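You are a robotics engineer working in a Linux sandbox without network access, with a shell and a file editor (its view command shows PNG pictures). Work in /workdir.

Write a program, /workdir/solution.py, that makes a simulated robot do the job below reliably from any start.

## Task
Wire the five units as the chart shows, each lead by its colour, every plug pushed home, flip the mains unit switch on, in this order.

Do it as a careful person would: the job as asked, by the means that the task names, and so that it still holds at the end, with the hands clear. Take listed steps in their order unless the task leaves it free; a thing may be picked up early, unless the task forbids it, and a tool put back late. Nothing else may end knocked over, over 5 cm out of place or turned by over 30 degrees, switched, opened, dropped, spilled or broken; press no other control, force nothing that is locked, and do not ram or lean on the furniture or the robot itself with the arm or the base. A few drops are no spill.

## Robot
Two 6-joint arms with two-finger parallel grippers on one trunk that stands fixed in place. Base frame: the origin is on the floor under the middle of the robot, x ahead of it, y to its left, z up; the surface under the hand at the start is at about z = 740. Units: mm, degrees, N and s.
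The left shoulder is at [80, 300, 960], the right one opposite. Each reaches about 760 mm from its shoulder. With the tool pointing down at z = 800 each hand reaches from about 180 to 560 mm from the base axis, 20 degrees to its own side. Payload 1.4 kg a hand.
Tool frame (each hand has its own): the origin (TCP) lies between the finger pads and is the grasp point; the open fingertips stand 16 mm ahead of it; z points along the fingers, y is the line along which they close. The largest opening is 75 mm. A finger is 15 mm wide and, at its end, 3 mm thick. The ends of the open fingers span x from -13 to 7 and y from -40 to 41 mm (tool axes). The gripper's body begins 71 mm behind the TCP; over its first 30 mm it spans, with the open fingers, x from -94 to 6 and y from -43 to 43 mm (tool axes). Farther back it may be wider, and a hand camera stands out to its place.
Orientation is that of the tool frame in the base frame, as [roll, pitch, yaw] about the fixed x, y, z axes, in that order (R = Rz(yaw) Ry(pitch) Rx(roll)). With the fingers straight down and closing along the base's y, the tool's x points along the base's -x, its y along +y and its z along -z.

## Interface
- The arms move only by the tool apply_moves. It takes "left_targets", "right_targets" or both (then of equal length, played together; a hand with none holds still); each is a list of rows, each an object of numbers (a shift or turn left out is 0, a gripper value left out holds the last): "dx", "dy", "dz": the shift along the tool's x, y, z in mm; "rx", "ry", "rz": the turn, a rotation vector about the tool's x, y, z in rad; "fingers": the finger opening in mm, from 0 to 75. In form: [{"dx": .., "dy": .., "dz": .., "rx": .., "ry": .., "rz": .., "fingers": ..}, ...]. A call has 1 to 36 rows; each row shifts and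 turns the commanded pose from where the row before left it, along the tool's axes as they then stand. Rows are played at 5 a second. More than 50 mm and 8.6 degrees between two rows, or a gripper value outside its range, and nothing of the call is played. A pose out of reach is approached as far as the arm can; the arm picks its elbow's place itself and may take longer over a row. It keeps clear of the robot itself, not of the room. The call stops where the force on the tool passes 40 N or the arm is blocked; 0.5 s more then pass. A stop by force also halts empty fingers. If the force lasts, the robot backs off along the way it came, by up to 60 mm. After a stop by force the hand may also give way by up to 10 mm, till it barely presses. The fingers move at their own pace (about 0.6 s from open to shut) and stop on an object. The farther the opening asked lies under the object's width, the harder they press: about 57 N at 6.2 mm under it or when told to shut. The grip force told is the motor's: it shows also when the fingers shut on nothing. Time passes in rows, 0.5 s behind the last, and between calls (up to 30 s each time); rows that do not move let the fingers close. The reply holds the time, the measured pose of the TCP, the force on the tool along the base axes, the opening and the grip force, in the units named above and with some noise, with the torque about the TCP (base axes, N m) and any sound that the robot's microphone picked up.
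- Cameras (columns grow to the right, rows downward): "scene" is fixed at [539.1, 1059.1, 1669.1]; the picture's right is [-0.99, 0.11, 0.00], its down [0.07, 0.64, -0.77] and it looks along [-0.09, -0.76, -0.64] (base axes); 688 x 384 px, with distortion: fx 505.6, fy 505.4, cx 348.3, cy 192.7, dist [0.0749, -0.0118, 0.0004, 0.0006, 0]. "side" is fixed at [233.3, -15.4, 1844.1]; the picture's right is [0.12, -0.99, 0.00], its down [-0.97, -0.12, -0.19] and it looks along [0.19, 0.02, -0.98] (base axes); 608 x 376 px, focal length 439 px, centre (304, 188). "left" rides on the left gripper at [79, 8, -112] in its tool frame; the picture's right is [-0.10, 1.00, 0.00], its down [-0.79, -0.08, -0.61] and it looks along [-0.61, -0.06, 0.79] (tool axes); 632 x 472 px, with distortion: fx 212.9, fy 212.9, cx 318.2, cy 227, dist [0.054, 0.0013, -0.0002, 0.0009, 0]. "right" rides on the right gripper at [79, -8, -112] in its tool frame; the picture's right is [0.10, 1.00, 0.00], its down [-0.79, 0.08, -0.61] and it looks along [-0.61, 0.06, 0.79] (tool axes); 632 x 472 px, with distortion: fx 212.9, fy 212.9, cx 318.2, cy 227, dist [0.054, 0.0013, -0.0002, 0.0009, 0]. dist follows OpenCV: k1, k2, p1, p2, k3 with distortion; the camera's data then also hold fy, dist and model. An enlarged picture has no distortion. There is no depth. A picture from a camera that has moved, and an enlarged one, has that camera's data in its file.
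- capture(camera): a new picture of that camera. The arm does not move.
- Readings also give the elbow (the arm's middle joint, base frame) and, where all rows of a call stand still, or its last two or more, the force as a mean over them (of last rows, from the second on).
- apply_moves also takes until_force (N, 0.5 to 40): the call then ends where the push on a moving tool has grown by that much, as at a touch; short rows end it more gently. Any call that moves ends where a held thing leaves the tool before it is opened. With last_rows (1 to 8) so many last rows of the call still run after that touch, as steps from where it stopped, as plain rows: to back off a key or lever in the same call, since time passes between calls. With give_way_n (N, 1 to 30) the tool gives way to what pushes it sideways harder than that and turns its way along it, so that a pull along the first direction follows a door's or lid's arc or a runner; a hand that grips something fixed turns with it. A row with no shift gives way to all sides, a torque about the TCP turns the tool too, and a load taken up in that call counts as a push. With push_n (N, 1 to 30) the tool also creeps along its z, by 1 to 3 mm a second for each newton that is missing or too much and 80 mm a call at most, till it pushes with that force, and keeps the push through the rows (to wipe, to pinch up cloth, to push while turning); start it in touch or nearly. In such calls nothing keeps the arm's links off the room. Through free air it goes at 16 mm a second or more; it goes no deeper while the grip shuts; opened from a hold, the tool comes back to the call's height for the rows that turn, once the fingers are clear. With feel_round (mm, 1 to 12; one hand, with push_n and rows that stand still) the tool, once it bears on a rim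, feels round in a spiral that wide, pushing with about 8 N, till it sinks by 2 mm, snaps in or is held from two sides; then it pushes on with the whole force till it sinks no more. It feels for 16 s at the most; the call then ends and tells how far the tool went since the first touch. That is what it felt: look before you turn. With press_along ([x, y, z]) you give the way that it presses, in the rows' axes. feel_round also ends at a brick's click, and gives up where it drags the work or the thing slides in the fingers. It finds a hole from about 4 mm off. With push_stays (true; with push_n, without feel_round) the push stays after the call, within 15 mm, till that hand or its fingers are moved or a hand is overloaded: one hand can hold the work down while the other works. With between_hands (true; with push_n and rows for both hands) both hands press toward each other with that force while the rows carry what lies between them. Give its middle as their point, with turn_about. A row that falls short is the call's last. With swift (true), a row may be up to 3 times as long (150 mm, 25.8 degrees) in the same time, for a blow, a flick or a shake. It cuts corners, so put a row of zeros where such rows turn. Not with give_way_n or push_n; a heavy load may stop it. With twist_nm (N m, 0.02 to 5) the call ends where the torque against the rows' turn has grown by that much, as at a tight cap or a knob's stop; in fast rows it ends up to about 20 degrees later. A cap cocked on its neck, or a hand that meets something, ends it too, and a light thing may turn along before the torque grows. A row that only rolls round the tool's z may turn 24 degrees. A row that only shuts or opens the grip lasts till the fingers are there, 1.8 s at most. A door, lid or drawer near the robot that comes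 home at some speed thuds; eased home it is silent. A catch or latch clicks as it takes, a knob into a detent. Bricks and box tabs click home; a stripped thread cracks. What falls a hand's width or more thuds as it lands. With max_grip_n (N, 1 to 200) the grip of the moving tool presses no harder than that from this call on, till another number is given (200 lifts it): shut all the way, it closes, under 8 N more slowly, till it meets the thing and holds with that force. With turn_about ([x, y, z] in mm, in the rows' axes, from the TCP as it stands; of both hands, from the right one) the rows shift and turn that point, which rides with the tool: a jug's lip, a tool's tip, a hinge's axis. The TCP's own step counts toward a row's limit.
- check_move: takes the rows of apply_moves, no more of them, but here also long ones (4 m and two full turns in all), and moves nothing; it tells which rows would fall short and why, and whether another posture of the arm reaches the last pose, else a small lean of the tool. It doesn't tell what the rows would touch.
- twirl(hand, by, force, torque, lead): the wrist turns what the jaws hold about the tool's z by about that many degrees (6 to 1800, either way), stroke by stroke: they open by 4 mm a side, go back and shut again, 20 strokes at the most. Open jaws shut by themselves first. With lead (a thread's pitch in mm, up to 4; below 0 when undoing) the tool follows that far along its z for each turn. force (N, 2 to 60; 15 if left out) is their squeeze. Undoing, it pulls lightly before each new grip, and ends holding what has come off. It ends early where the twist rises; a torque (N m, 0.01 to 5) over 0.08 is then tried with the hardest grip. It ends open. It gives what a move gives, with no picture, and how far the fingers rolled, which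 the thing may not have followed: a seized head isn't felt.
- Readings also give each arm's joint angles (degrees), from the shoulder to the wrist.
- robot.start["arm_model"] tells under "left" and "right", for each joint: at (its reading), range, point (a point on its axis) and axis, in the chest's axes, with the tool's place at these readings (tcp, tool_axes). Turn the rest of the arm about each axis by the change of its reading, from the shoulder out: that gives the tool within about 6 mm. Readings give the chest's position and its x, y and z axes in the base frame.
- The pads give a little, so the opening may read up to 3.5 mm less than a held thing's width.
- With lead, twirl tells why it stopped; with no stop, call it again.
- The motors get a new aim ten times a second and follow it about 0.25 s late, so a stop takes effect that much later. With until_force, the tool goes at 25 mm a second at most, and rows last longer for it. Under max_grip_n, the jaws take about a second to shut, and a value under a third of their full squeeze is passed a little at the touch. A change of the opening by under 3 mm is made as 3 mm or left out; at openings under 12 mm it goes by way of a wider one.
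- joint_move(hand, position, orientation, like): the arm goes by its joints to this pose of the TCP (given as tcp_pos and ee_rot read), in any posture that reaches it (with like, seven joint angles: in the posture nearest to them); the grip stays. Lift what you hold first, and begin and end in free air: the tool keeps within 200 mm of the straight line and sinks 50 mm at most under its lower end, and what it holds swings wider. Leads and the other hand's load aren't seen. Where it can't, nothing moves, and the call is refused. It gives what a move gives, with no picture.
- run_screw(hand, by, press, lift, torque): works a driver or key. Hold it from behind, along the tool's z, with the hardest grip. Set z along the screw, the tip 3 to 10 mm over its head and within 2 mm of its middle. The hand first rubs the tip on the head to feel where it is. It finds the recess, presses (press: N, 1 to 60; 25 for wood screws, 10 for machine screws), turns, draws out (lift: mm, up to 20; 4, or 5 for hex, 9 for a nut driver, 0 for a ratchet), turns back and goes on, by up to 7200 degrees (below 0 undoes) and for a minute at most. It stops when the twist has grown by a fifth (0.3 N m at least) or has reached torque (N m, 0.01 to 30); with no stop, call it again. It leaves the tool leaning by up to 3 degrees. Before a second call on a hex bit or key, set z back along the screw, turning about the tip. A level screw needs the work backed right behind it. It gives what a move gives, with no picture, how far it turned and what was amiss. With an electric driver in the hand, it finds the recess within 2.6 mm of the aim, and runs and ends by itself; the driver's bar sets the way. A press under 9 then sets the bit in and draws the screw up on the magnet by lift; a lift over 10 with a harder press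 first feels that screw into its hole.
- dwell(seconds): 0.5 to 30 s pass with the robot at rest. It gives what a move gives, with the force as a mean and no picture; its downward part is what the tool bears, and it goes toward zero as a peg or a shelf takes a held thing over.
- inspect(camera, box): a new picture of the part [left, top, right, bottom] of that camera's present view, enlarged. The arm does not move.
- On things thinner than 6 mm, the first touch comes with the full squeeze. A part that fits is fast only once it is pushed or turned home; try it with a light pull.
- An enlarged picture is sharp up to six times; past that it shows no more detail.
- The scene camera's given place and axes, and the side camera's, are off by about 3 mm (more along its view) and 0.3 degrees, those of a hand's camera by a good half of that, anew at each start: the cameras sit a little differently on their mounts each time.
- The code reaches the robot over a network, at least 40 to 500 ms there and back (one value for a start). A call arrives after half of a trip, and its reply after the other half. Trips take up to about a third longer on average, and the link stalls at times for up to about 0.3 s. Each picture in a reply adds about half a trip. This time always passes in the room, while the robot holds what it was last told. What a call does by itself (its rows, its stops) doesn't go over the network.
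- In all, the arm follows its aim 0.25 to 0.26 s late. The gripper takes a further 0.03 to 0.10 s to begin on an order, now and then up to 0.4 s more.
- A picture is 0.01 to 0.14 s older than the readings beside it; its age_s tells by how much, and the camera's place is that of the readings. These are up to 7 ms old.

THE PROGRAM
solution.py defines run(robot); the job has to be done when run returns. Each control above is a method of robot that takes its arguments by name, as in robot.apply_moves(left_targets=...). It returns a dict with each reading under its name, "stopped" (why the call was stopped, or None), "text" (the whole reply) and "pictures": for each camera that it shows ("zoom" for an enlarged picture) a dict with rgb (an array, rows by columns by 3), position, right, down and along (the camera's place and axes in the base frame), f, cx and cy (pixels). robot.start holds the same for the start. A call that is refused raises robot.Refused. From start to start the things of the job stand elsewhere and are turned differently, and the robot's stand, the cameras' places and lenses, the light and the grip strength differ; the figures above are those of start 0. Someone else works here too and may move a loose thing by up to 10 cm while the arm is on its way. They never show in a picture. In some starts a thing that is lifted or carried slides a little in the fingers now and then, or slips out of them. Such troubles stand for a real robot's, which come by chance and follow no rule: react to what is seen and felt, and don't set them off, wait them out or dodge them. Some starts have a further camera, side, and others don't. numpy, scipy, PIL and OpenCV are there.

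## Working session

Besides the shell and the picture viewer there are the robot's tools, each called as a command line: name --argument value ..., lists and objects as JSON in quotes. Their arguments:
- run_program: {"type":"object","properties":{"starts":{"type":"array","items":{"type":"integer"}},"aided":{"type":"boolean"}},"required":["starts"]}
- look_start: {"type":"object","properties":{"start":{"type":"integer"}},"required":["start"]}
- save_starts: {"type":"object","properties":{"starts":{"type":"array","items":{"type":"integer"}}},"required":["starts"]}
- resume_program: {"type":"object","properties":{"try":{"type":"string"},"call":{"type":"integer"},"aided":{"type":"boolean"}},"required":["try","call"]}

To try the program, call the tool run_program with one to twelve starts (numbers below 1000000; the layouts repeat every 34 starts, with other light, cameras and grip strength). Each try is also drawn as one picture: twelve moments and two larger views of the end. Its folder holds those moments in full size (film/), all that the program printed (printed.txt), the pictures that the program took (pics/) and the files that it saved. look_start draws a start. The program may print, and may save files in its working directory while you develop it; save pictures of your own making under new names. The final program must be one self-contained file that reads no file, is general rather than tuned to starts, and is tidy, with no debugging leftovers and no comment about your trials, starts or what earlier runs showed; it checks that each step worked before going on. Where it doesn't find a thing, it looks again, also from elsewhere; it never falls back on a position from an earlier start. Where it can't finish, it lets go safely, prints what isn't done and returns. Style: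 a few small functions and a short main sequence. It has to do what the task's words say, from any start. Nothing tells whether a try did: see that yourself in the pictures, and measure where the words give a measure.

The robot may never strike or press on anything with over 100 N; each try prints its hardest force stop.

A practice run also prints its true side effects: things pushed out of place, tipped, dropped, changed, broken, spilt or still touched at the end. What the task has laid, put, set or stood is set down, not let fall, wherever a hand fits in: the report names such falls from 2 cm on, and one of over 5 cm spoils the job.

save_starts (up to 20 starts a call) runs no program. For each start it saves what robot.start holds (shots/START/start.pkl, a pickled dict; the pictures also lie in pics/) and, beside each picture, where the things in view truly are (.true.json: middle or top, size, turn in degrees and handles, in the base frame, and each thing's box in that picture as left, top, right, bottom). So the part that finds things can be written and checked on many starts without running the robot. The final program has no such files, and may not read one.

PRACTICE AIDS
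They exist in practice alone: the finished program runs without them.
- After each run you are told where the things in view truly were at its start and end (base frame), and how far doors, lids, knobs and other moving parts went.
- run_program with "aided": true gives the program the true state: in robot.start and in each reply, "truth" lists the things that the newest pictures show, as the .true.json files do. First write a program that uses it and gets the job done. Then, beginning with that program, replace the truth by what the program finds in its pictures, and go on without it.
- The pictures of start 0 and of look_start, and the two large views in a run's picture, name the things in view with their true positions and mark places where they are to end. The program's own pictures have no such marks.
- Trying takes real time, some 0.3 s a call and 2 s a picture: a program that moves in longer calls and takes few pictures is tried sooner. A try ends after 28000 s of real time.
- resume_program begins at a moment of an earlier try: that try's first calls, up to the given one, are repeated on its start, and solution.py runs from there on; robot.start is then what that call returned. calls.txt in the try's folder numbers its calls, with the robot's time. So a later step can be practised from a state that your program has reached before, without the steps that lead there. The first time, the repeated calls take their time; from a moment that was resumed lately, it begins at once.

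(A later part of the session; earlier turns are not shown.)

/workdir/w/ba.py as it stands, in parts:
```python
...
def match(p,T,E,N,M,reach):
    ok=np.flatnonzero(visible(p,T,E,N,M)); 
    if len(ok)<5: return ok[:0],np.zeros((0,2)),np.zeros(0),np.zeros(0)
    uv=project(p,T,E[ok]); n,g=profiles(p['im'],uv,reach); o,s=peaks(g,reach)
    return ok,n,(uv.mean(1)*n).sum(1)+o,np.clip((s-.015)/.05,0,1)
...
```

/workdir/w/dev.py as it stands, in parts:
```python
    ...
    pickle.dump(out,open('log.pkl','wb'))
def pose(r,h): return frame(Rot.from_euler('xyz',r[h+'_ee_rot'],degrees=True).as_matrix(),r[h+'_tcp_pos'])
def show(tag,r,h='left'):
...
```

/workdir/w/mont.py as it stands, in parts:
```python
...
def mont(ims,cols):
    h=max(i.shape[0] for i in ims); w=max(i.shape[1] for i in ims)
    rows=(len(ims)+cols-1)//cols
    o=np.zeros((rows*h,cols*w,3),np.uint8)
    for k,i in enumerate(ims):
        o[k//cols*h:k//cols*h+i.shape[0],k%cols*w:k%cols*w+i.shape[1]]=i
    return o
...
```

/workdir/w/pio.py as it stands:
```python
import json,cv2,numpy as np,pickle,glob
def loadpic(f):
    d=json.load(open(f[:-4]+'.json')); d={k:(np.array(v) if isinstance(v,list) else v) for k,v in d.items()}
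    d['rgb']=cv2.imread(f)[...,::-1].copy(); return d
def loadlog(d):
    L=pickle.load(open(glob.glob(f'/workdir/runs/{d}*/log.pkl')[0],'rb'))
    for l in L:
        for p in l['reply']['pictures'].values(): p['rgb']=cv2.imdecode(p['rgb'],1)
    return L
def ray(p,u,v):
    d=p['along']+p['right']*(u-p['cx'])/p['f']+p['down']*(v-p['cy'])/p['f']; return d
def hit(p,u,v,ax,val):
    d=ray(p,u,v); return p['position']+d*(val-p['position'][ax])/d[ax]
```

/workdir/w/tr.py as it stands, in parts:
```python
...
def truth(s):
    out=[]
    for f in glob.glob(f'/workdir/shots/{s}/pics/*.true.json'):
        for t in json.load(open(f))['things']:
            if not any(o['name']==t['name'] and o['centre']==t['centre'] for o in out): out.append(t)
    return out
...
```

View /workdir/w/m2.png

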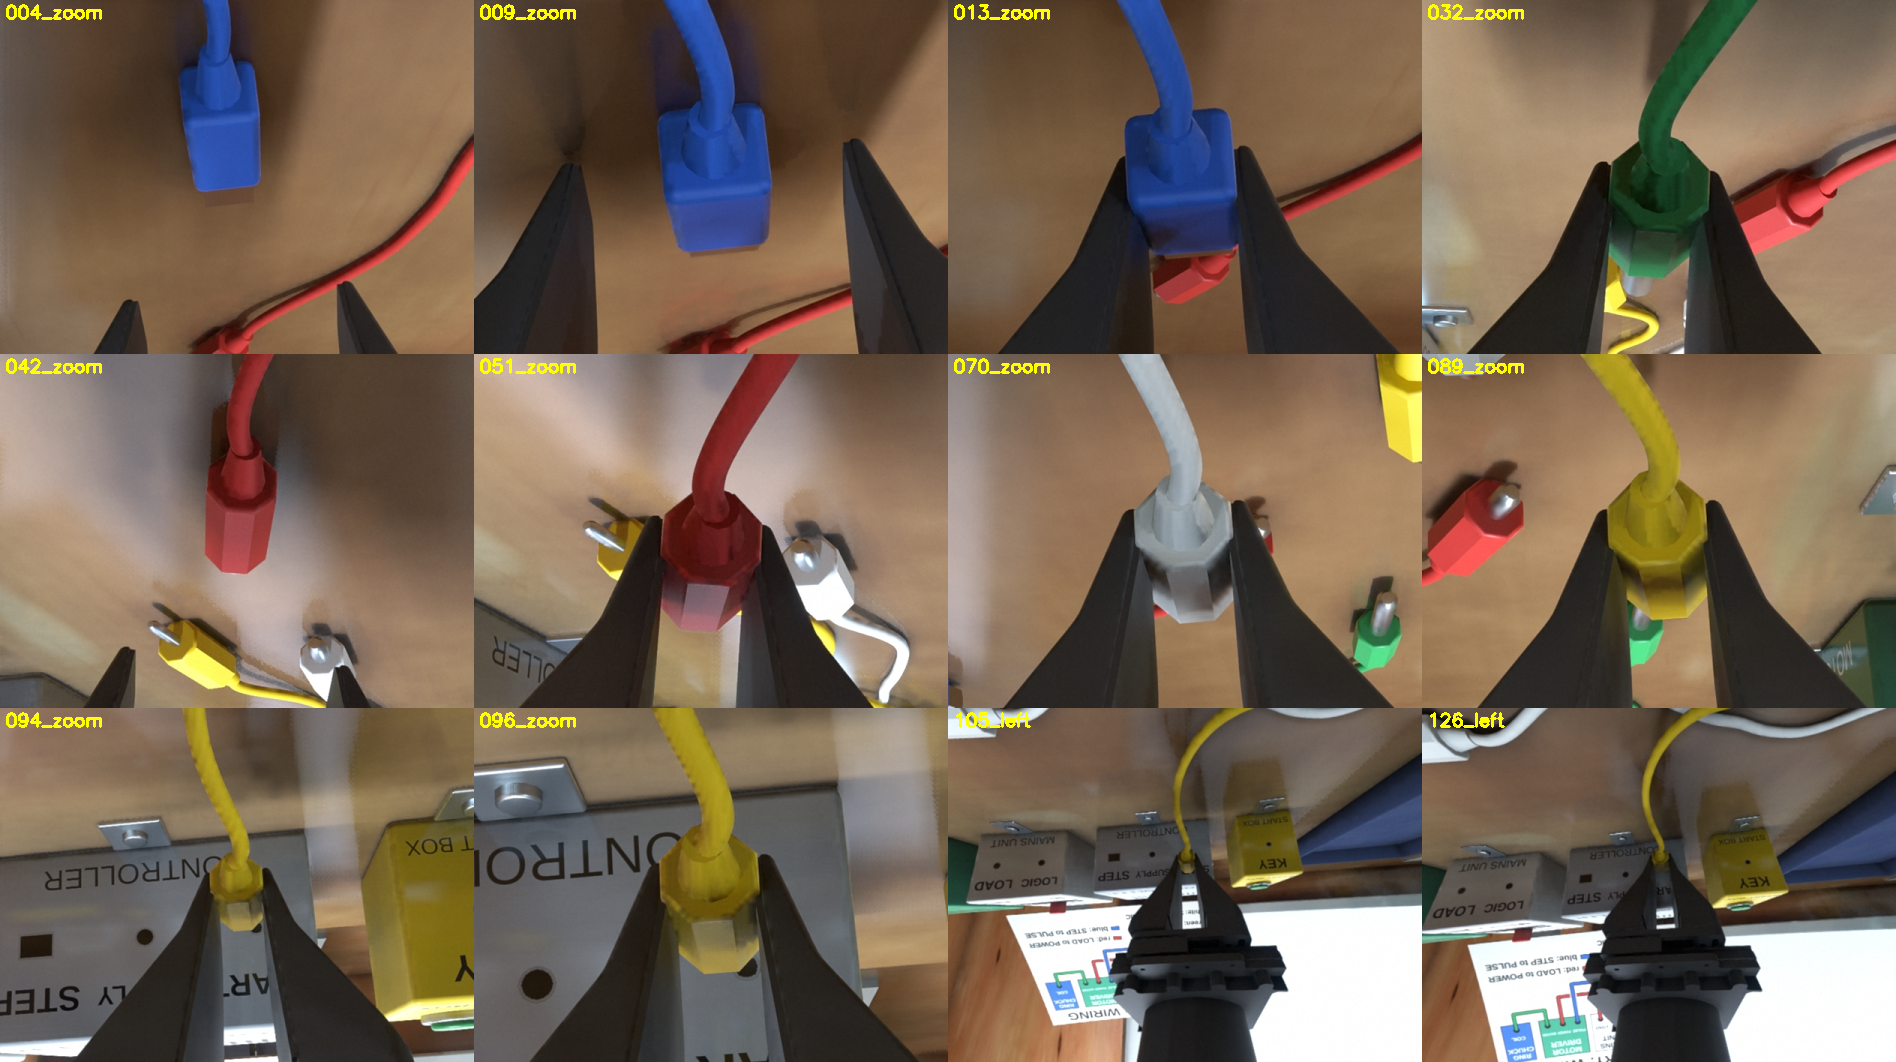

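```bash
mkdir -p /workdir/src; cd /workdir; cat > src/a_geo.py <<'E'
import itertools

import cv2
import numpy as np
from scipy.spatial.transform import Rotation

# ---------------------------------------------------------------- the things

TABLE = 740.0
# The row's frame: origin on the table under the middle of the mains unit's front, x into the units.
# name: (middle y, width, depth, height, colour)
UNITS = {"start box": (279.8, 60, 70, 73, "yellow"),
         "controller": (150, 135, 90, 78, "white"),
         "mains unit": (0, 100, 110, 78, "white"),
         "motor driver": (-150, 135, 90, 78, "green"),
         "ring chuck": (-294.8, 75, 75, 73, "blue")}
SOCKET_Z = 40.0
SOCKETS = {"KEY": 279.8, "START": 194, "SUPPLY": 150, "STEP": 106, "LOGIC": 24.2, "LOAD": -24.2,
           "PULSE": -106, "POWER": -150, "MOTOR": -194, "COIL": -294.8}
CHART = {"yellow": ("KEY", "START"), "green": ("MOTOR", "COIL"), "white": ("SUPPLY", "LOGIC"),
         "red": ("LOAD", "POWER"), "blue": ("STEP", "PULSE")}
# A plug's frame: origin in the middle of its shoulder, x along the pin, z up.
PIN = {"yellow": 14.0, "green": 30.0, "white": 10.0, "red": 10.0, "blue": 13.0}
BORE = {"yellow": 2.17, "green": 3.52, "white": 3.15, "red": 3.15, "blue": (6.4, 4.4)}
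BODY, BOOT = 26.0, 10.0

# ---------------------------------------------------------------- geometry

DOWN = np.diag([-1.0, 1.0, -1.0])
inv, norm = np.linalg.inv, np.linalg.norm


def rotm(vector):
    return Rotation.from_rotvec(vector).as_matrix()


def rotv(matrix):
    return Rotation.from_matrix(matrix).as_rotvec()


def frame(rotation=np.eye(3), place=(0, 0, 0)):
    pose = np.eye(4)
    pose[:3, :3], pose[:3, 3] = rotation, place
    return pose


def shift(x=0.0, y=0.0, z=0.0):
    return frame(place=(x, y, z))


def turn(x=0.0, y=0.0, z=0.0):
    return frame(rotm(np.radians([x, y, z])))


def nudge(step):
    """The pose of a shift (mm) and a rotation vector (rad)."""
    return frame(rotm(step[3:]), step[:3])


def gap(goal, pose):
    """Shift and rotation vector from pose to goal, along the outer axes."""
    return np.r_[goal[:3, 3] - pose[:3, 3], rotv(goal[:3, :3] @ pose[:3, :3].T)]


def apply(pose, points):
    return np.asarray(points, float) @ pose[:3, :3].T + pose[:3, 3]


def heading(pose):
    return np.degrees(np.arctan2(pose[1, 0], pose[0, 0]))


def corners(*spans):
    return np.array(list(itertools.product(*spans)), float)


def pieces(a, b, length, trim=0.0):
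    """The line from a to b, shortened at both ends and cut into pieces of about that length."""
    a, b = np.asarray(a, float), np.asarray(b, float)
    full = norm(b - a)
    at = np.linspace(trim, full - trim, max(1, round((full - 2 * trim) / length)) + 1)
    points = a + (b - a) * at[:, None] / full
    return np.stack([points[:-1], points[1:]], 1)


E
cat > src/b_view.py <<'E'
# ---------------------------------------------------------------- pictures

class View:
    """One picture with its camera. Poses of things are given in the camera's frame."""

    def __init__(self, picture):
        self.rgb = picture["rgb"]
        self.size = np.array(self.rgb.shape[1::-1])
        axes = np.array([picture["right"], picture["down"], picture["along"]]).T
        self.pose = frame(Rotation.from_matrix(axes).as_matrix(), picture["position"])
        self.f = np.array([picture["f"], picture.get("fy", picture["f"])])
        self.centre = np.array([picture["cx"], picture["cy"]]) - 0.5
        self.dist = picture.get("dist", np.zeros(5))
        self.tone = cv2.GaussianBlur(np.log(self.rgb.astype(np.float32) + 20), (0, 0), 0.7)
        self.hidden = np.zeros(self.rgb.shape[:2], np.uint8)

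    def project(self, points):
        x, y = np.moveaxis(points[..., :2] / np.maximum(points[..., 2:], 1e-3), -1, 0)
        k1, k2, p1, p2, _ = self.dist
        r = np.minimum(x * x + y * y, 4)
        radial = 1 + r * (k1 + r * k2)
        return np.stack([x * radial + 2 * p1 * x * y + p2 * (r + 2 * x * x),
                         y * radial + 2 * p2 * x * y + p1 * (r + 2 * y * y)], -1) * self.f + self.centre

    def hide(self, points):
        """Rule out what the convex hull of these points covers."""
        hull = cv2.convexHull(np.clip(self.project(points), -2e4, 2e4).astype(np.int32))
        cv2.fillConvexPoly(self.hidden, hull, 1)

    def shows(self, pixels):
        inside = ((pixels > 2) & (pixels < self.size - 3)).all(-1)
        column, line = np.moveaxis(np.clip(pixels, 0, self.size - 1).astype(int), -1, 0)
        return inside & (self.hidden[line, column] == 0)


def sample(image, pixels):
    grid = pixels.reshape(len(pixels), -1, 2).astype(np.float32)
    values = cv2.remap(image, grid, None, cv2.INTER_LINEAR, borderMode=cv2.BORDER_REPLICATE)
    return values.reshape(pixels.shape[:-1] + image.shape[2:])


def find_edges(view, ends, reach):
    """For line pieces in the picture: the normal, the way along it to the best edge, and that edge's weight."""
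    along = ends[:, 1] - ends[:, 0]
    normal = along[:, ::-1] * [1, -1] / np.maximum(norm(along, axis=1, keepdims=True), 1e-6)
    offsets = np.arange(-reach - 2, reach + 3)
    grid = (ends[:, 0, None, None] + along[:, None, None] * np.linspace(0.1, 0.9, 5)[:, None, None]
            + normal[:, None, None] * offsets[:, None])
    profile = sample(view.tone, grid).mean(1)
    slope = norm(profile[:, 2:] - profile[:, :-2], axis=-1) / 2
    before, at, after = slope[:, :-2], slope[:, 1:-1], slope[:, 2:]
    merit = np.tanh(at / 0.15) * (at >= before) * (at >= after) * np.exp(-(offsets[2:-2] / reach) ** 2)
    best = np.arange(len(ends)), merit.argmax(1)
    bend = np.minimum(before[best] - 2 * at[best] + after[best], -1e-6)
    way = offsets[2:-2][best[1]] + np.clip((before[best] - after[best]) / (2 * bend), -1, 1)
    return normal, way, np.clip((at[best] - 0.012) / 0.04, 0, 1) * (merit[best] > 0)


def fit_edges(view, shape, start, prior, spread, reaches):
    """Lay a shape's edges on the picture's, staying near the prior pose within the spread (mm, degrees).

    Gives the pose and the share of the edges in sight that found their match."""
    pose, share = start, 0.0
    spread = np.r_[spread[:3], np.radians(spread[3:])]
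    for reach in reaches:
        edges, trust = shape(inv(pose)[:3, 3])
        seen = view.shows(view.project(apply(pose, edges))).all(1) & (apply(pose, edges)[..., 2] > 30).all(1)
        if seen.sum() < 8:
            return pose, 0.0
        edges, trust = edges[seen], trust[seen]
        ends = view.project(apply(pose, edges))
        normal, way, weight = find_edges(view, ends, reach)
        goal = (ends.mean(1) * normal).sum(1) + way
        scale = max(0.6, reach / 4)

        def misfit(trial):
            return (view.project(apply(trial, edges)).mean(1) * normal).sum(1) - goal

        for _ in range(4):
            error = misfit(pose)
            slopes = np.array([misfit(pose @ nudge(step)) - error for step in np.diag(spread * 1e-3)]).T * 1e3
            firm = trust * weight / (scale ** 2 + error ** 2) / 2
            off = gap(inv(prior) @ pose, np.eye(4)) / spread
            step = np.linalg.solve((slopes.T * firm) @ slopes + np.eye(6), -(slopes.T * firm) @ error - off)
            pose = pose @ nudge(step * spread)
        share = np.average(np.minimum(2 * weight, 1) * (abs(misfit(pose)) < 1.5), weights=trust)
    return pose, share


def edge_scores(view, edges, poses, blur):
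    """How well the picture has edges that run along these, for each of many poses."""
    tone = cv2.GaussianBlur(view.tone, (0, 0), blur)
    slope = np.dstack([cv2.Sobel(tone, -1, 1, 0), cv2.Sobel(tone, -1, 0, 1)]) * blur / 8
    ends = view.project(np.einsum("pij,nej->pnei", poses[:, :3, :3], edges) + poses[:, None, None, :3, 3])
    along = ends[:, :, 1] - ends[:, :, 0]
    along /= np.maximum(norm(along, axis=-1, keepdims=True), 1e-6)
    found = sample(slope, ends.mean(2))
    u, v = found[..., :3], found[..., 3:]
    across = norm(u * along[..., 1:] - v * along[..., :1], axis=-1)
    lengthwise = norm(u * along[..., :1] + v * along[..., 1:], axis=-1)
    return (np.tanh((across - lengthwise) / 0.07) * view.shows(ends.mean(2))).mean(1)


# ---------------------------------------------------------------- shapes

def unit_edges(name):
    """A unit's edges as (pieces, the two faces that meet there, trust), in the row's frame."""
    middle, width, depth, top, _ = UNITS[name]
    front, up = (-1, 0, 0), (0, 0, 1)
    left, right = middle + width / 2, middle - width / 2
    found = [(pieces((0, left, top), (0, right, top), 12, 3), (front, up), 0.3),
             (pieces((depth, left, top), (depth, right, top), 15, 3), (up, up), 0.5),
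             (pieces((-23, middle - 12, 1.8), (-23, middle + 12, 1.8), 7, 1), (up, up), 0.6)]
    for y, side in ((left, 1), (right, -1)):
        found += [(pieces((0, y, 0), (0, middle + 12 * side, 0), 12, 3), (front, front), 0.5),
                  (pieces((0, y, 0), (0, y, top), 12, 3), (front, (0, side, 0)), 0.5),
                  (pieces((0, y, top), (depth, y, top), 15, 3), (up, up), 0.5),
                  (pieces((-23, middle + 12 * side, 1.8), (0, middle + 12 * side, 1.8), 7, 1), (up, up), 1)]
    for colour, pair in CHART.items():
        for y in (SOCKETS[s] for s in pair if right < SOCKETS[s] < left):
            if colour == "blue":
                rim = np.array([(1, 1), (1, -1), (-1, -1), (-1, 1)]) * BORE[colour]
            else:
                angle = np.arange(10) * np.pi / 5
                rim = np.c_[np.cos(angle), np.sin(angle)] * BORE[colour] * 1.035
            rim = np.c_[np.zeros(len(rim)), rim] + (0, y, SOCKET_Z)
            found += [(pieces(a, b, 3.5), (front, front), 1.5) for a, b in zip(rim, np.roll(rim, 1, 0))]
    return found


ROW_PARTS = [(piece, faces, trust) for name in UNITS for part, faces, trust in unit_edges(name) for piece in part]
ROW_EDGES, ROW_FACES, ROW_TRUST = (np.array(column, float) for column in zip(*ROW_PARTS))
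UNIT_BOXES = np.array([[(0, y - w / 2, 0), (d, y + w / 2, h)] for y, w, d, h, _ in UNITS.values()])


def row_shape(eye):
    """The row's edges that can be seen from the eye, and how far each is trusted."""
    middles = ROW_EDGES.mean(1)
    sight = (eye - middles) / norm(eye - middles, axis=1, keepdims=True) + 1e-9
    seen = (ROW_FACES * sight[:, None]).sum(-1).max(1) > 0.12
    for low, high in UNIT_BOXES:
        a, b = (low + (1, 1, -9) - middles) / sight, (high - 1 - middles) / sight
        enter, leave = np.minimum(a, b).max(1), np.maximum(a, b).min(1)
        seen &= (enter > leave) | (leave < 0)
    return ROW_EDGES[seen], ROW_TRUST[seen]


def plug_ring(colour, x, inset=0.0):
    """The corners of a plug's cross-section."""
    if colour == "blue":
        angle = np.radians(np.arange(16) * 30 - np.arange(16) // 4 * 30)
        middles = np.repeat([(1, 1), (-1, 1), (-1, -1), (1, -1)], 4, 0) * (USB[0] - USB[2], USB[1] - USB[2])
        ring = middles + np.c_[np.cos(angle), np.sin(angle)] * (USB[2] - inset)
    else:
        angle = np.radians(np.arange(8) * 45 + 22.5)
        ring = np.c_[np.cos(angle), np.sin(angle)] * (OCT - inset) / np.cos(np.pi / 8)
    return np.c_[np.full(len(ring), x), ring]


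USB, OCT, BEVEL = [7.5, 7.0, 1.8], 7.0, 0.6


def plug_points(colour):
    bevel = ((0, 1), (0.3, 0.3), (1, 0))
    size = USB[2] if colour == "blue" else BEVEL
    return np.concatenate([plug_ring(colour, x, size * b) for a, b in bevel for x in (-size * a, size * a - BODY)])


def plug_shape(colour):
    """A function that gives the plug's edges as seen from an eye: its outline and its ridges."""
    points = plug_points(colour)

    def shape(eye):
        sight = -eye / norm(eye)
        flat = (points - eye) / ((points - eye) @ sight)[:, None] @ np.linalg.svd(sight[None])[2][1:].T
        hull = points[cv2.convexHull((flat * 1e3).astype(np.float32), returnPoints=False).ravel()]
        parts = [(pieces(a, b, 3, 0.2), 1.0) for a, b in zip(hull, np.roll(hull, 1, 0)) if norm(a - b) > 2]
        if colour != "blue":
            ring = plug_ring(colour, 0)
            facing = ((eye - ring) * (ring + np.roll(ring, 1, 0))).sum(1) > 0
            for k in np.flatnonzero(facing & np.roll(facing, -1)):
                parts.append((pieces(ring[k], ring[k] - (BODY, 0, 0), 6, 1), 0.5))
        edges = np.concatenate([part for part, _ in parts])
        trust = np.concatenate([np.full(len(part), trust) for part, trust in parts])
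        middles = edges.mean(1)
        behind = middles + (eye - middles) * np.linspace(0, 45, 23)[:, None, None] / norm(eye)
        by_boot = (behind[..., 0] < -BODY) & (behind[..., 0] > -BODY - 18) & (norm(behind[..., 1:], axis=-1) < 4.5)
        return edges[~by_boot.any(0)], trust[~by_boot.any(0)]
    return shape


def hand_parts(opening):
    """Convex parts that enclose the fingers and the gripper's body, in the tool's frame."""
    parts = [corners((-94, 8), (-62, 62), (-56, -100))]
    for side in (1, -1):
        for outline in ([(7, 3.5, 17), (-7, 3.5, 17), (7, 10, -6), (-27, 10, -6)],
                        [(7, 10, -6), (-27, 10, -6), (7, 38, -58), (-75, 38, -58)]):
            parts.append(np.array([(x, side * (opening / 2 + y * outer), z)
                                   for x, y, z in outline for outer in (0, 1)]))
    return parts


E
cat > w/dv.py <<'E'
import sys; sys.path.insert(0,'/workdir/w')
from pio import *; from mont import mont; from tr import truth
np.set_printoptions(precision=2,suppress=True,linewidth=200)
for f in sorted(glob.glob('/workdir/src/*.py')): exec(compile(open(f).read(),f,'exec'))
def rpose(r,h): return frame(Rotation.from_euler('xyz',r[h+'_ee_rot'],degrees=True).as_matrix(),r[h+'_tcp_pos'])
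def d6(v): return np.asarray(v)*[1,1,1,57.3,57.3,57.3]
def draw(view,items,box=None,sc=1,text=''):
    im=cv2.resize(view.rgb[...,::-1],None,fx=sc,fy=sc,interpolation=cv2.INTER_CUBIC); im=(255*(im/255)**.8).astype(np.uint8)
    for shape,X,col in items:
        E,_=shape(inv(X)[:3,3]); P=apply(X,E); uv=view.project(P); uv=uv[view.shows(uv).all(1)&(P[...,2]>30).all(1)]
        for a,b in (uv+.5)*sc-.5: cv2.line(im,tuple((a*16).astype(int).tolist()),tuple((b*16).astype(int).tolist()),col,1,cv2.LINE_AA,4)
    if box is not None: im=im[int(box[1]*sc):int(box[3]*sc),int(box[0]*sc):int(box[2]*sc)].copy()
    cv2.putText(im,text,(3,14),0,.5,(0,255,255),1,cv2.LINE_AA)
    return im
def views(L):
    last={}
    for i,l in enumerate(L):
        r=l['reply']
        if 'left_tcp_pos' in r: last=r
        if l['call'] in('capture','inspect'):
            h=l['args']['camera']; v=View(list(r['pictures'].values())[0]); v.i=i; v.tag=l['tag']; v.call=l['call']; v.hand=h; v.truth=r.get('truth'); v.last=last
            if h in('left','right'):
                v.tool=inv(v.pose)@rpose(last,h); v.width=last[h+'_width']
                for p in hand_parts(v.width): v.hide(apply(v.tool,p))
            yield v
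E
cat > w/t.py <<'E'
from dv import *
L=loadlog('008'); ims=[]
print([k for k in L[4]['reply']], L[5]['reply']['text'])
for v in views(L):
    if v.call!='inspect': continue
    name,ph=v.tag
    if ph=='front' and v.f[0]<900: continue
    G=shift(-21,0,10)@turn(y=-38)@frame(DOWN)
    X=v.tool@inv(G)@shift(z=-41 if ph=='above' else 0); sh=plug_shape(name)
    c=X@shift(-13)
    poses=np.array([X@shift(-13,y,z)@turn(0,p,a)@shift(13) for y in np.arange(-9,9.1,.7) for z in np.arange(-8,8.1,.7) for p in(-3,0,3) for a in(-4,0,4)])
    X1=poses[edge_scores(v,sh(inv(X)[:3,3])[0],poses,3).argmax()]
    X2,q=fit_edges(v,sh,X1,X1,[5,5,5,3,4,4],[10,7,5,4,3,3])
    print(name,ph,d6(gap(inv(X)@X2,np.eye(4))),round(q,2))
    u=v.project(apply(X2,[-13,0,0])).astype(int)
    ims.append(draw(v,[(sh,X2,(255,255,0))],(u[0]-90,max(0,u[1]-110),u[0]+90,u[1]+110),1.5,name+ph))
cv2.imwrite('w/m2.png',mont(ims,6))
E
python3 w/t.py
```

```text
['stopped', 'text', '4.54 times; it has an f, cx and cy of its own', 'truth', 'pictures'] clock: 4.7
left_tcp_pos: [290.5, -53.4, 774.2]
left_ee_rot: [179.6, 38.4, 98.1]
left_ft_force: [-0.1, -0.4, 2.3]
left_wrist_torque: [0.06, -0.01, 0.03]
left_width: 40.1
left_grip_force: 0.0
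left_joint angles: [52.5, 31.1, 0.0, 122.9, -8.7, 72.6, -23.8]
left_elbow: [154.9, 176.0, 1185.8]
right_tcp_pos: [397.8, -299.5, 884.6]
right_ee_rot: [-179.4, 0.3, -179.2]
right_ft_force: [-0.3, 0.3, 0.0]
right_wrist_torque: [0.01, 0.01, 0.04]
right_width: 74.9
right_grip_force: 0.0
right_joint angles: [0.4, 26.7, 0.0, 93.4, 59.6, 90.6, -0.4]
right_elbow: [199.1, -298.9, 1196.1]
left joints allow a turn about the tool's z of: [90.0, -150.0]
chest position: [0.0, -0.0, 960.1]
chest axes: [[1.0, 0.0, 0.0], [0.0, 1.0, 0.0], [0.0, 0.0, 1.0]]
blue above [-6.92 -0.31 -2.2   1.64 -4.8  -0.56] 0.92
blue down [-5.31  0.74 -2.28 -2.27 -0.65 -2.19] 1.0
blue up [ 2.5   1.52 -4.26 -1.01 -1.4   0.51] 0.83
green above [-1.17  0.3  -1.3   0.36  1.9   1.3 ] 0.96
green down [-0.83  0.16  0.3  -0.01  0.83  1.38] 0.95
green up [-2.93  1.13 -7.3   0.44  3.14 -4.64] 0.4
red above [-0.75 -1.69  1.32 -0.21  2.02  1.44] 1.0
red down [-1.56 -1.26  0.71 -0.06  1.21  1.35] 1.0
red up [-1.16 -1.27  0.21 -0.59  1.26  0.04] 0.9
white above [ 1.31 -5.79 -0.44 -1.83 -0.13 -1.02] 1.0
white down [ 0.69 -4.15 -1.67 -1.97 -1.21 -1.03] 0.91
white up [ 0.53  0.47 -1.28 -0.33 -1.01 -0.28] 1.0
yellow above [-1.03 -4.03 -2.3  -1.59  0.46 -1.75] 1.0
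yellow down [-0.08 -3.56 -2.08 -2.35 -0.4  -1.69] 0.97
yellow up [-0.16  0.79 -1.42  0.42 -0.52 -0.25] 1.0
yellow front [-0.23  0.75 -1.47  0.28 -0.08 -0.57] 0.95
```

View /workdir/w/m2.png

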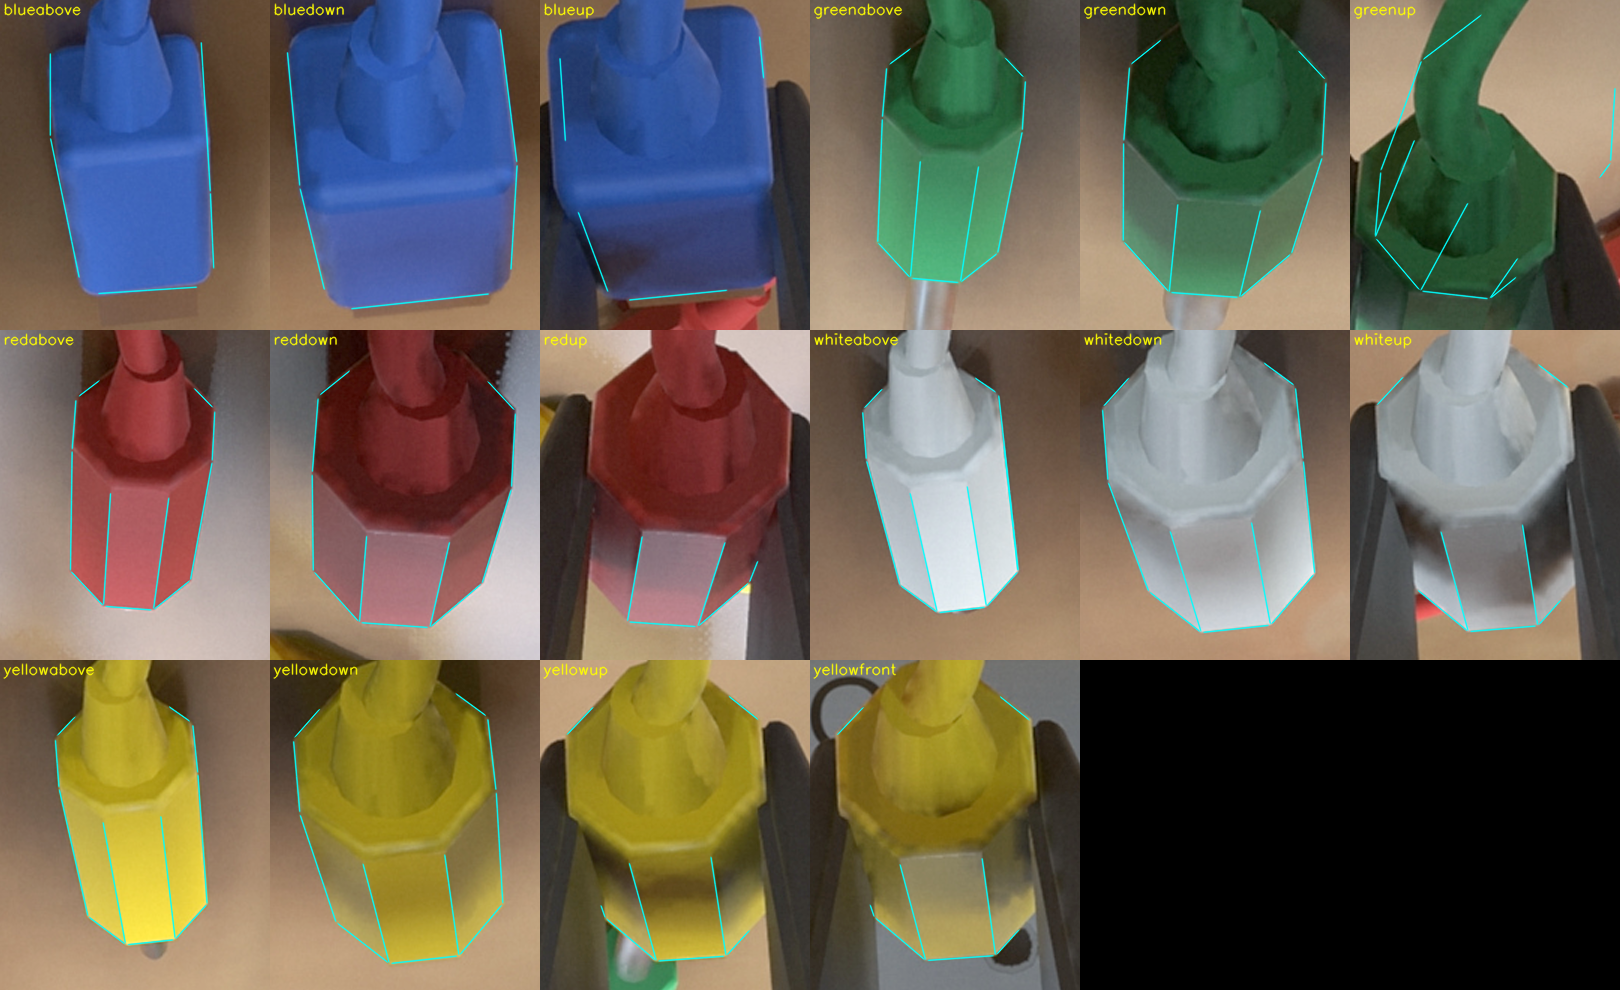

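```bash
cd /workdir; python3 - <<'E'
s=open('src/b_view.py').read()
s=s.replace('''def edge_scores(view, edges, poses, blur):
    """How well the picture has edges that run along these, for each of many poses."""
''','''def likeness(rgb, colour):
    """How much each pixel looks like that colour, from 0 to 1."""
    hue, tint, light = np.moveaxis(cv2.cvtColor(rgb.astype(np.float32) / 255, cv2.COLOR_RGB2HSV), -1, 0)
    if colour == "white":
        warm = np.exp(-(((hue + 150) % 360 - 180) / 35) ** 2)
        return np.clip((0.42 - 0.17 * warm - tint) / 0.14, 0, 1) * np.clip((light - 0.3) / 0.2, 0, 1)
    middle, width = HUES[colour]
    near = np.clip((width - abs((hue - middle + 180) % 360 - 180)) / 6, 0, 1)
    return near * np.clip((tint - 0.3) / 0.2, 0, 1) * np.clip((light - 0.08) / 0.08, 0, 1)


HUES = {"yellow": (56, 17), "green": (142, 32), "red": (354, 18), "blue": (222, 22)}


def edge_scores(view, edges, poses, blur, colour=None):
    """For each of many poses, how well the picture has edges along these (and the colour inside them)."""
''')
s=s.replace('''    return (np.tanh((across - lengthwise) / 0.07) * view.shows(ends.mean(2))).mean(1)
''','''    score = np.tanh((across - lengthwise) / 0.07)
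    if colour:
        like = cv2.GaussianBlur(likeness(view.rgb, colour), (0, 0), blur / 2)
        inward = along[..., ::-1] * [1, -1] * 2 * blur
        inward *= np.sign(((ends.mean((1, 2))[:, None] - ends.mean(2)) * inward).sum(-1, keepdims=True))
        score += sample(like, ends.mean(2) + inward) - 0.7 * sample(like, ends.mean(2) - inward)
    return (score * view.shows(ends.mean(2))).mean(1)
''')
s=s.replace("parts = [(pieces(a, b, 3, 0.2), 1.0) for a, b in zip(hull, np.roll(hull, 1, 0)) if norm(a - b) > 2]","parts = [(pieces(a, b, 1.5 + 0.08 * abs(a - b)[0]), min(1.0, norm(a - b) / 1.5))\n                 for a, b in zip(hull, np.roll(hull, 1, 0)) if norm(a - b) > 0.7]")
s=s.replace('''        by_boot = (behind[..., 0] < -BODY) & (behind[..., 0] > -BODY - 18) & (norm(behind[..., 1:], axis=-1) < 4.5)
''','''        back = -BODY - behind[..., 0]
        by_boot = (back > 0) & (back < BOOT + 6) & (norm(behind[..., 1:], axis=-1) < np.maximum(4.6 - 0.14 * back, 3))
''')
open('src/b_view.py','w').write(s)
E
cat > w/t.py <<'E'
from dv import *
import dv
L=loadlog('008'); V=[]
for v in views(L):
    if v.call!='inspect': continue
    name,ph=v.tag
    if ph=='front' and v.f[0]<900: continue
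    v.hidden[:]=0
    G=shift(-21,0,10)@turn(y=-38)@frame(DOWN)
    X=v.tool@inv(G)@shift(z=-41 if ph=='above' else 0); sh=plug_shape(name)
    poses=np.array([X@shift(-13,y,z)@turn(0,p,a)@shift(13) for y in np.arange(-9,9.1,.7) for z in np.arange(-8,8.1,.7) for p in(-3,0,3) for a in(-4,0,4)])
    E,t=sh(inv(X)[:3,3]); X1=poses[edge_scores(v,E[t>.6],poses,3,name).argmax()]
    V.append([v,name,ph,X,X1,fit_edges(v,sh,X1,X1,[5,5,5,3,4,4],[10,7,5,4,3,3])[0]])
T=truth(0)
for k,name,c in(('008','white',(416,128)),('008','yellow',(454,105)),('009','white',(434,397)),('009','yellow',(424,330)),('011','red',(299,-210)),('013','green',(455,-41)),('005','blue',(290,-60)),('005','red',(299,-210)),('004','green',(455,-41))):
    v=View(loadpic(f'runs/003_start0/pics/{k}_zoom.png')); t=[t for t in T if t['name']==name+' plug' and tuple(t['centre'][:2])==c][0]
    X=inv(v.pose)@shift(*t['centre'])@turn(z=t['yaw']+90)@shift(t['size'][2]/2-PIN[name]); sh=plug_shape(name)
    poses=np.array([X@shift(x,y)@turn(0,0,a) for y in np.arange(-15,15.1,.7) for x in np.arange(-15,15.1,.7) for a in(-3,0,3)])
    E,t=sh(inv(X)[:3,3]); X1=poses[edge_scores(v,E[t>.6],poses,3,name).argmax()]
    V.append([v,name,'top',X,X1,fit_edges(v,sh,X1,X1,[5,5,5,2,2,3],[10,7,5,4,3,3])[0]])
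def cost(blue):
    c=[]
    for e in V:
        v,name,ph,X,X1,X2=e
        if (name=='blue')!=blue: continue
        sh=plug_shape(name); X3,q=fit_edges(v,sh,X2,X1,[8,8,8,2,2,3],[5,4,3,3]); E,t=sh(inv(X3)[:3,3]); n,w,k=find_edges(v,v.project(apply(X3,E)),4)
        c.append(np.average(np.log1p((w/.5)**2),weights=t*k+1e-6)); e[5]=X3
    return np.mean(c)
for b in(24,25,25.5,26,26.5,27): dv.BODY=b; print('body',b,cost(False),cost(True))
dv.BODY=26
for b in(.3,.6,.9,1.2): dv.BEVEL=b; print('bevel',b,cost(False))
dv.BEVEL=.6
for u in([7.5,7,1.8],[7.7,7,1.8],[7.5,7,1.4],[7.7,7,1.4],[7.7,7,2.2],[7.5,7,2.2],[7.7,6.8,1.8],[7.7,7.2,1.8]): dv.USB=u; print(u,cost(True))
dv.USB=[7.7,7,1.8]; cost(True); cost(False); ims=[]
for v,name,ph,X,X1,X2 in V:
    print(name,ph,d6(gap(inv(X)@X2,np.eye(4))))
    if name=='blue' or ph=='up' or ph=='top':
        u=v.project(apply(X2,[-13,0,0])).astype(int); ims.append(draw(v,[(plug_shape(name),X2,(255,255,0))],(max(0,u[0]-110),max(0,u[1]-110),u[0]+110,u[1]+110),1.3,name+ph))
cv2.imwrite('w/m2.png',mont(ims[:12],6))
E
python3 w/t.py
```

```text
body 24 0.6392684855051355 0.7113808715373404
body 25 0.5726295430256807 0.45273343486062434
body 25.5 0.4696807960173827 0.429909464058226
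body 26 0.5244482066945586 0.45123443060577606
body 26.5 0.6445064205241354 0.48911706147712086
body 27 0.709436589347764 0.6091008788950079
bevel 0.3 0.5823262893937452
bevel 0.6 0.5170191494714091
bevel 0.9 0.4331722978306422
bevel 1.2 0.4354429234097872
[7.5, 7, 1.8] 0.45393379648700993
[7.7, 7, 1.8] 0.6342813476334863
[7.5, 7, 1.4] 0.6759689261982158
[7.7, 7, 1.4] 0.8342363038039893
[7.7, 7, 2.2] 0.5823169458066638
[7.5, 7, 2.2] 0.4071221947279311
[7.7, 6.8, 1.8] 0.6452701424599342
[7.7, 7.2, 1.8] 0.7042922317715314
blue above [-3.59 -1.   -4.49 -2.09 -1.38 -1.91]
blue down [-2.11  0.55 -3.25 -2.36 -1.26 -2.3 ]
blue up [-1.48  1.45 -2.11 -0.04 -4.13  1.15]
green above [-1.    0.3  -1.39  0.75  1.74  1.1 ]
green down [-0.48  0.18  0.21  0.02  0.75  1.38]
green up [ 0.04 -0.55 -0.12 -1.02  0.74  0.11]
red above [-0.28 -1.68  1.13  0.06  1.04  1.29]
red down [-1.62 -1.26  0.75 -0.17  0.71  1.37]
red up [-0.59 -1.16  0.04 -0.67  0.94  0.33]
white above [ 1.06 -5.77 -0.35 -1.83  0.25 -1.05]
white down [ 0.69 -4.15 -1.68 -1.89 -1.14 -1.03]
white up [ 0.01  0.49 -1.15 -0.4  -0.67 -0.25]
yellow above [-0.93 -4.04 -2.38 -1.47  0.5  -1.76]
yellow down [-0.1  -3.56 -2.08 -2.08 -0.37 -1.72]
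yellow up [-1.9   0.81 -0.94  0.28  0.34 -0.48]
yellow front [-1.71  0.79 -1.08  0.29  0.71 -0.66]
white top [ 2.6  -7.32  3.89 -1.09  0.52  0.78]
yellow top [ 1.86 -7.72  2.85 -1.55  1.28  0.84]
white top [-3.12  5.04 -5.88  0.98  1.45 -0.17]
yellow top [-2.33  6.49 -1.77  1.19  1.58 -0.18]
red top [ 7.   -1.69 -0.36  0.1  -1.28  2.48]
green top [-2.51 10.08 -2.75  0.91  2.24  0.37]
blue top [ -1.21   2.2  -12.07   0.78  -1.34  -2.16]
red top [-3.04  1.9  -5.81  1.09 -0.37  1.22]
green top [ 2.81 -1.87 -5.18  0.52  2.01 -0.29]
```

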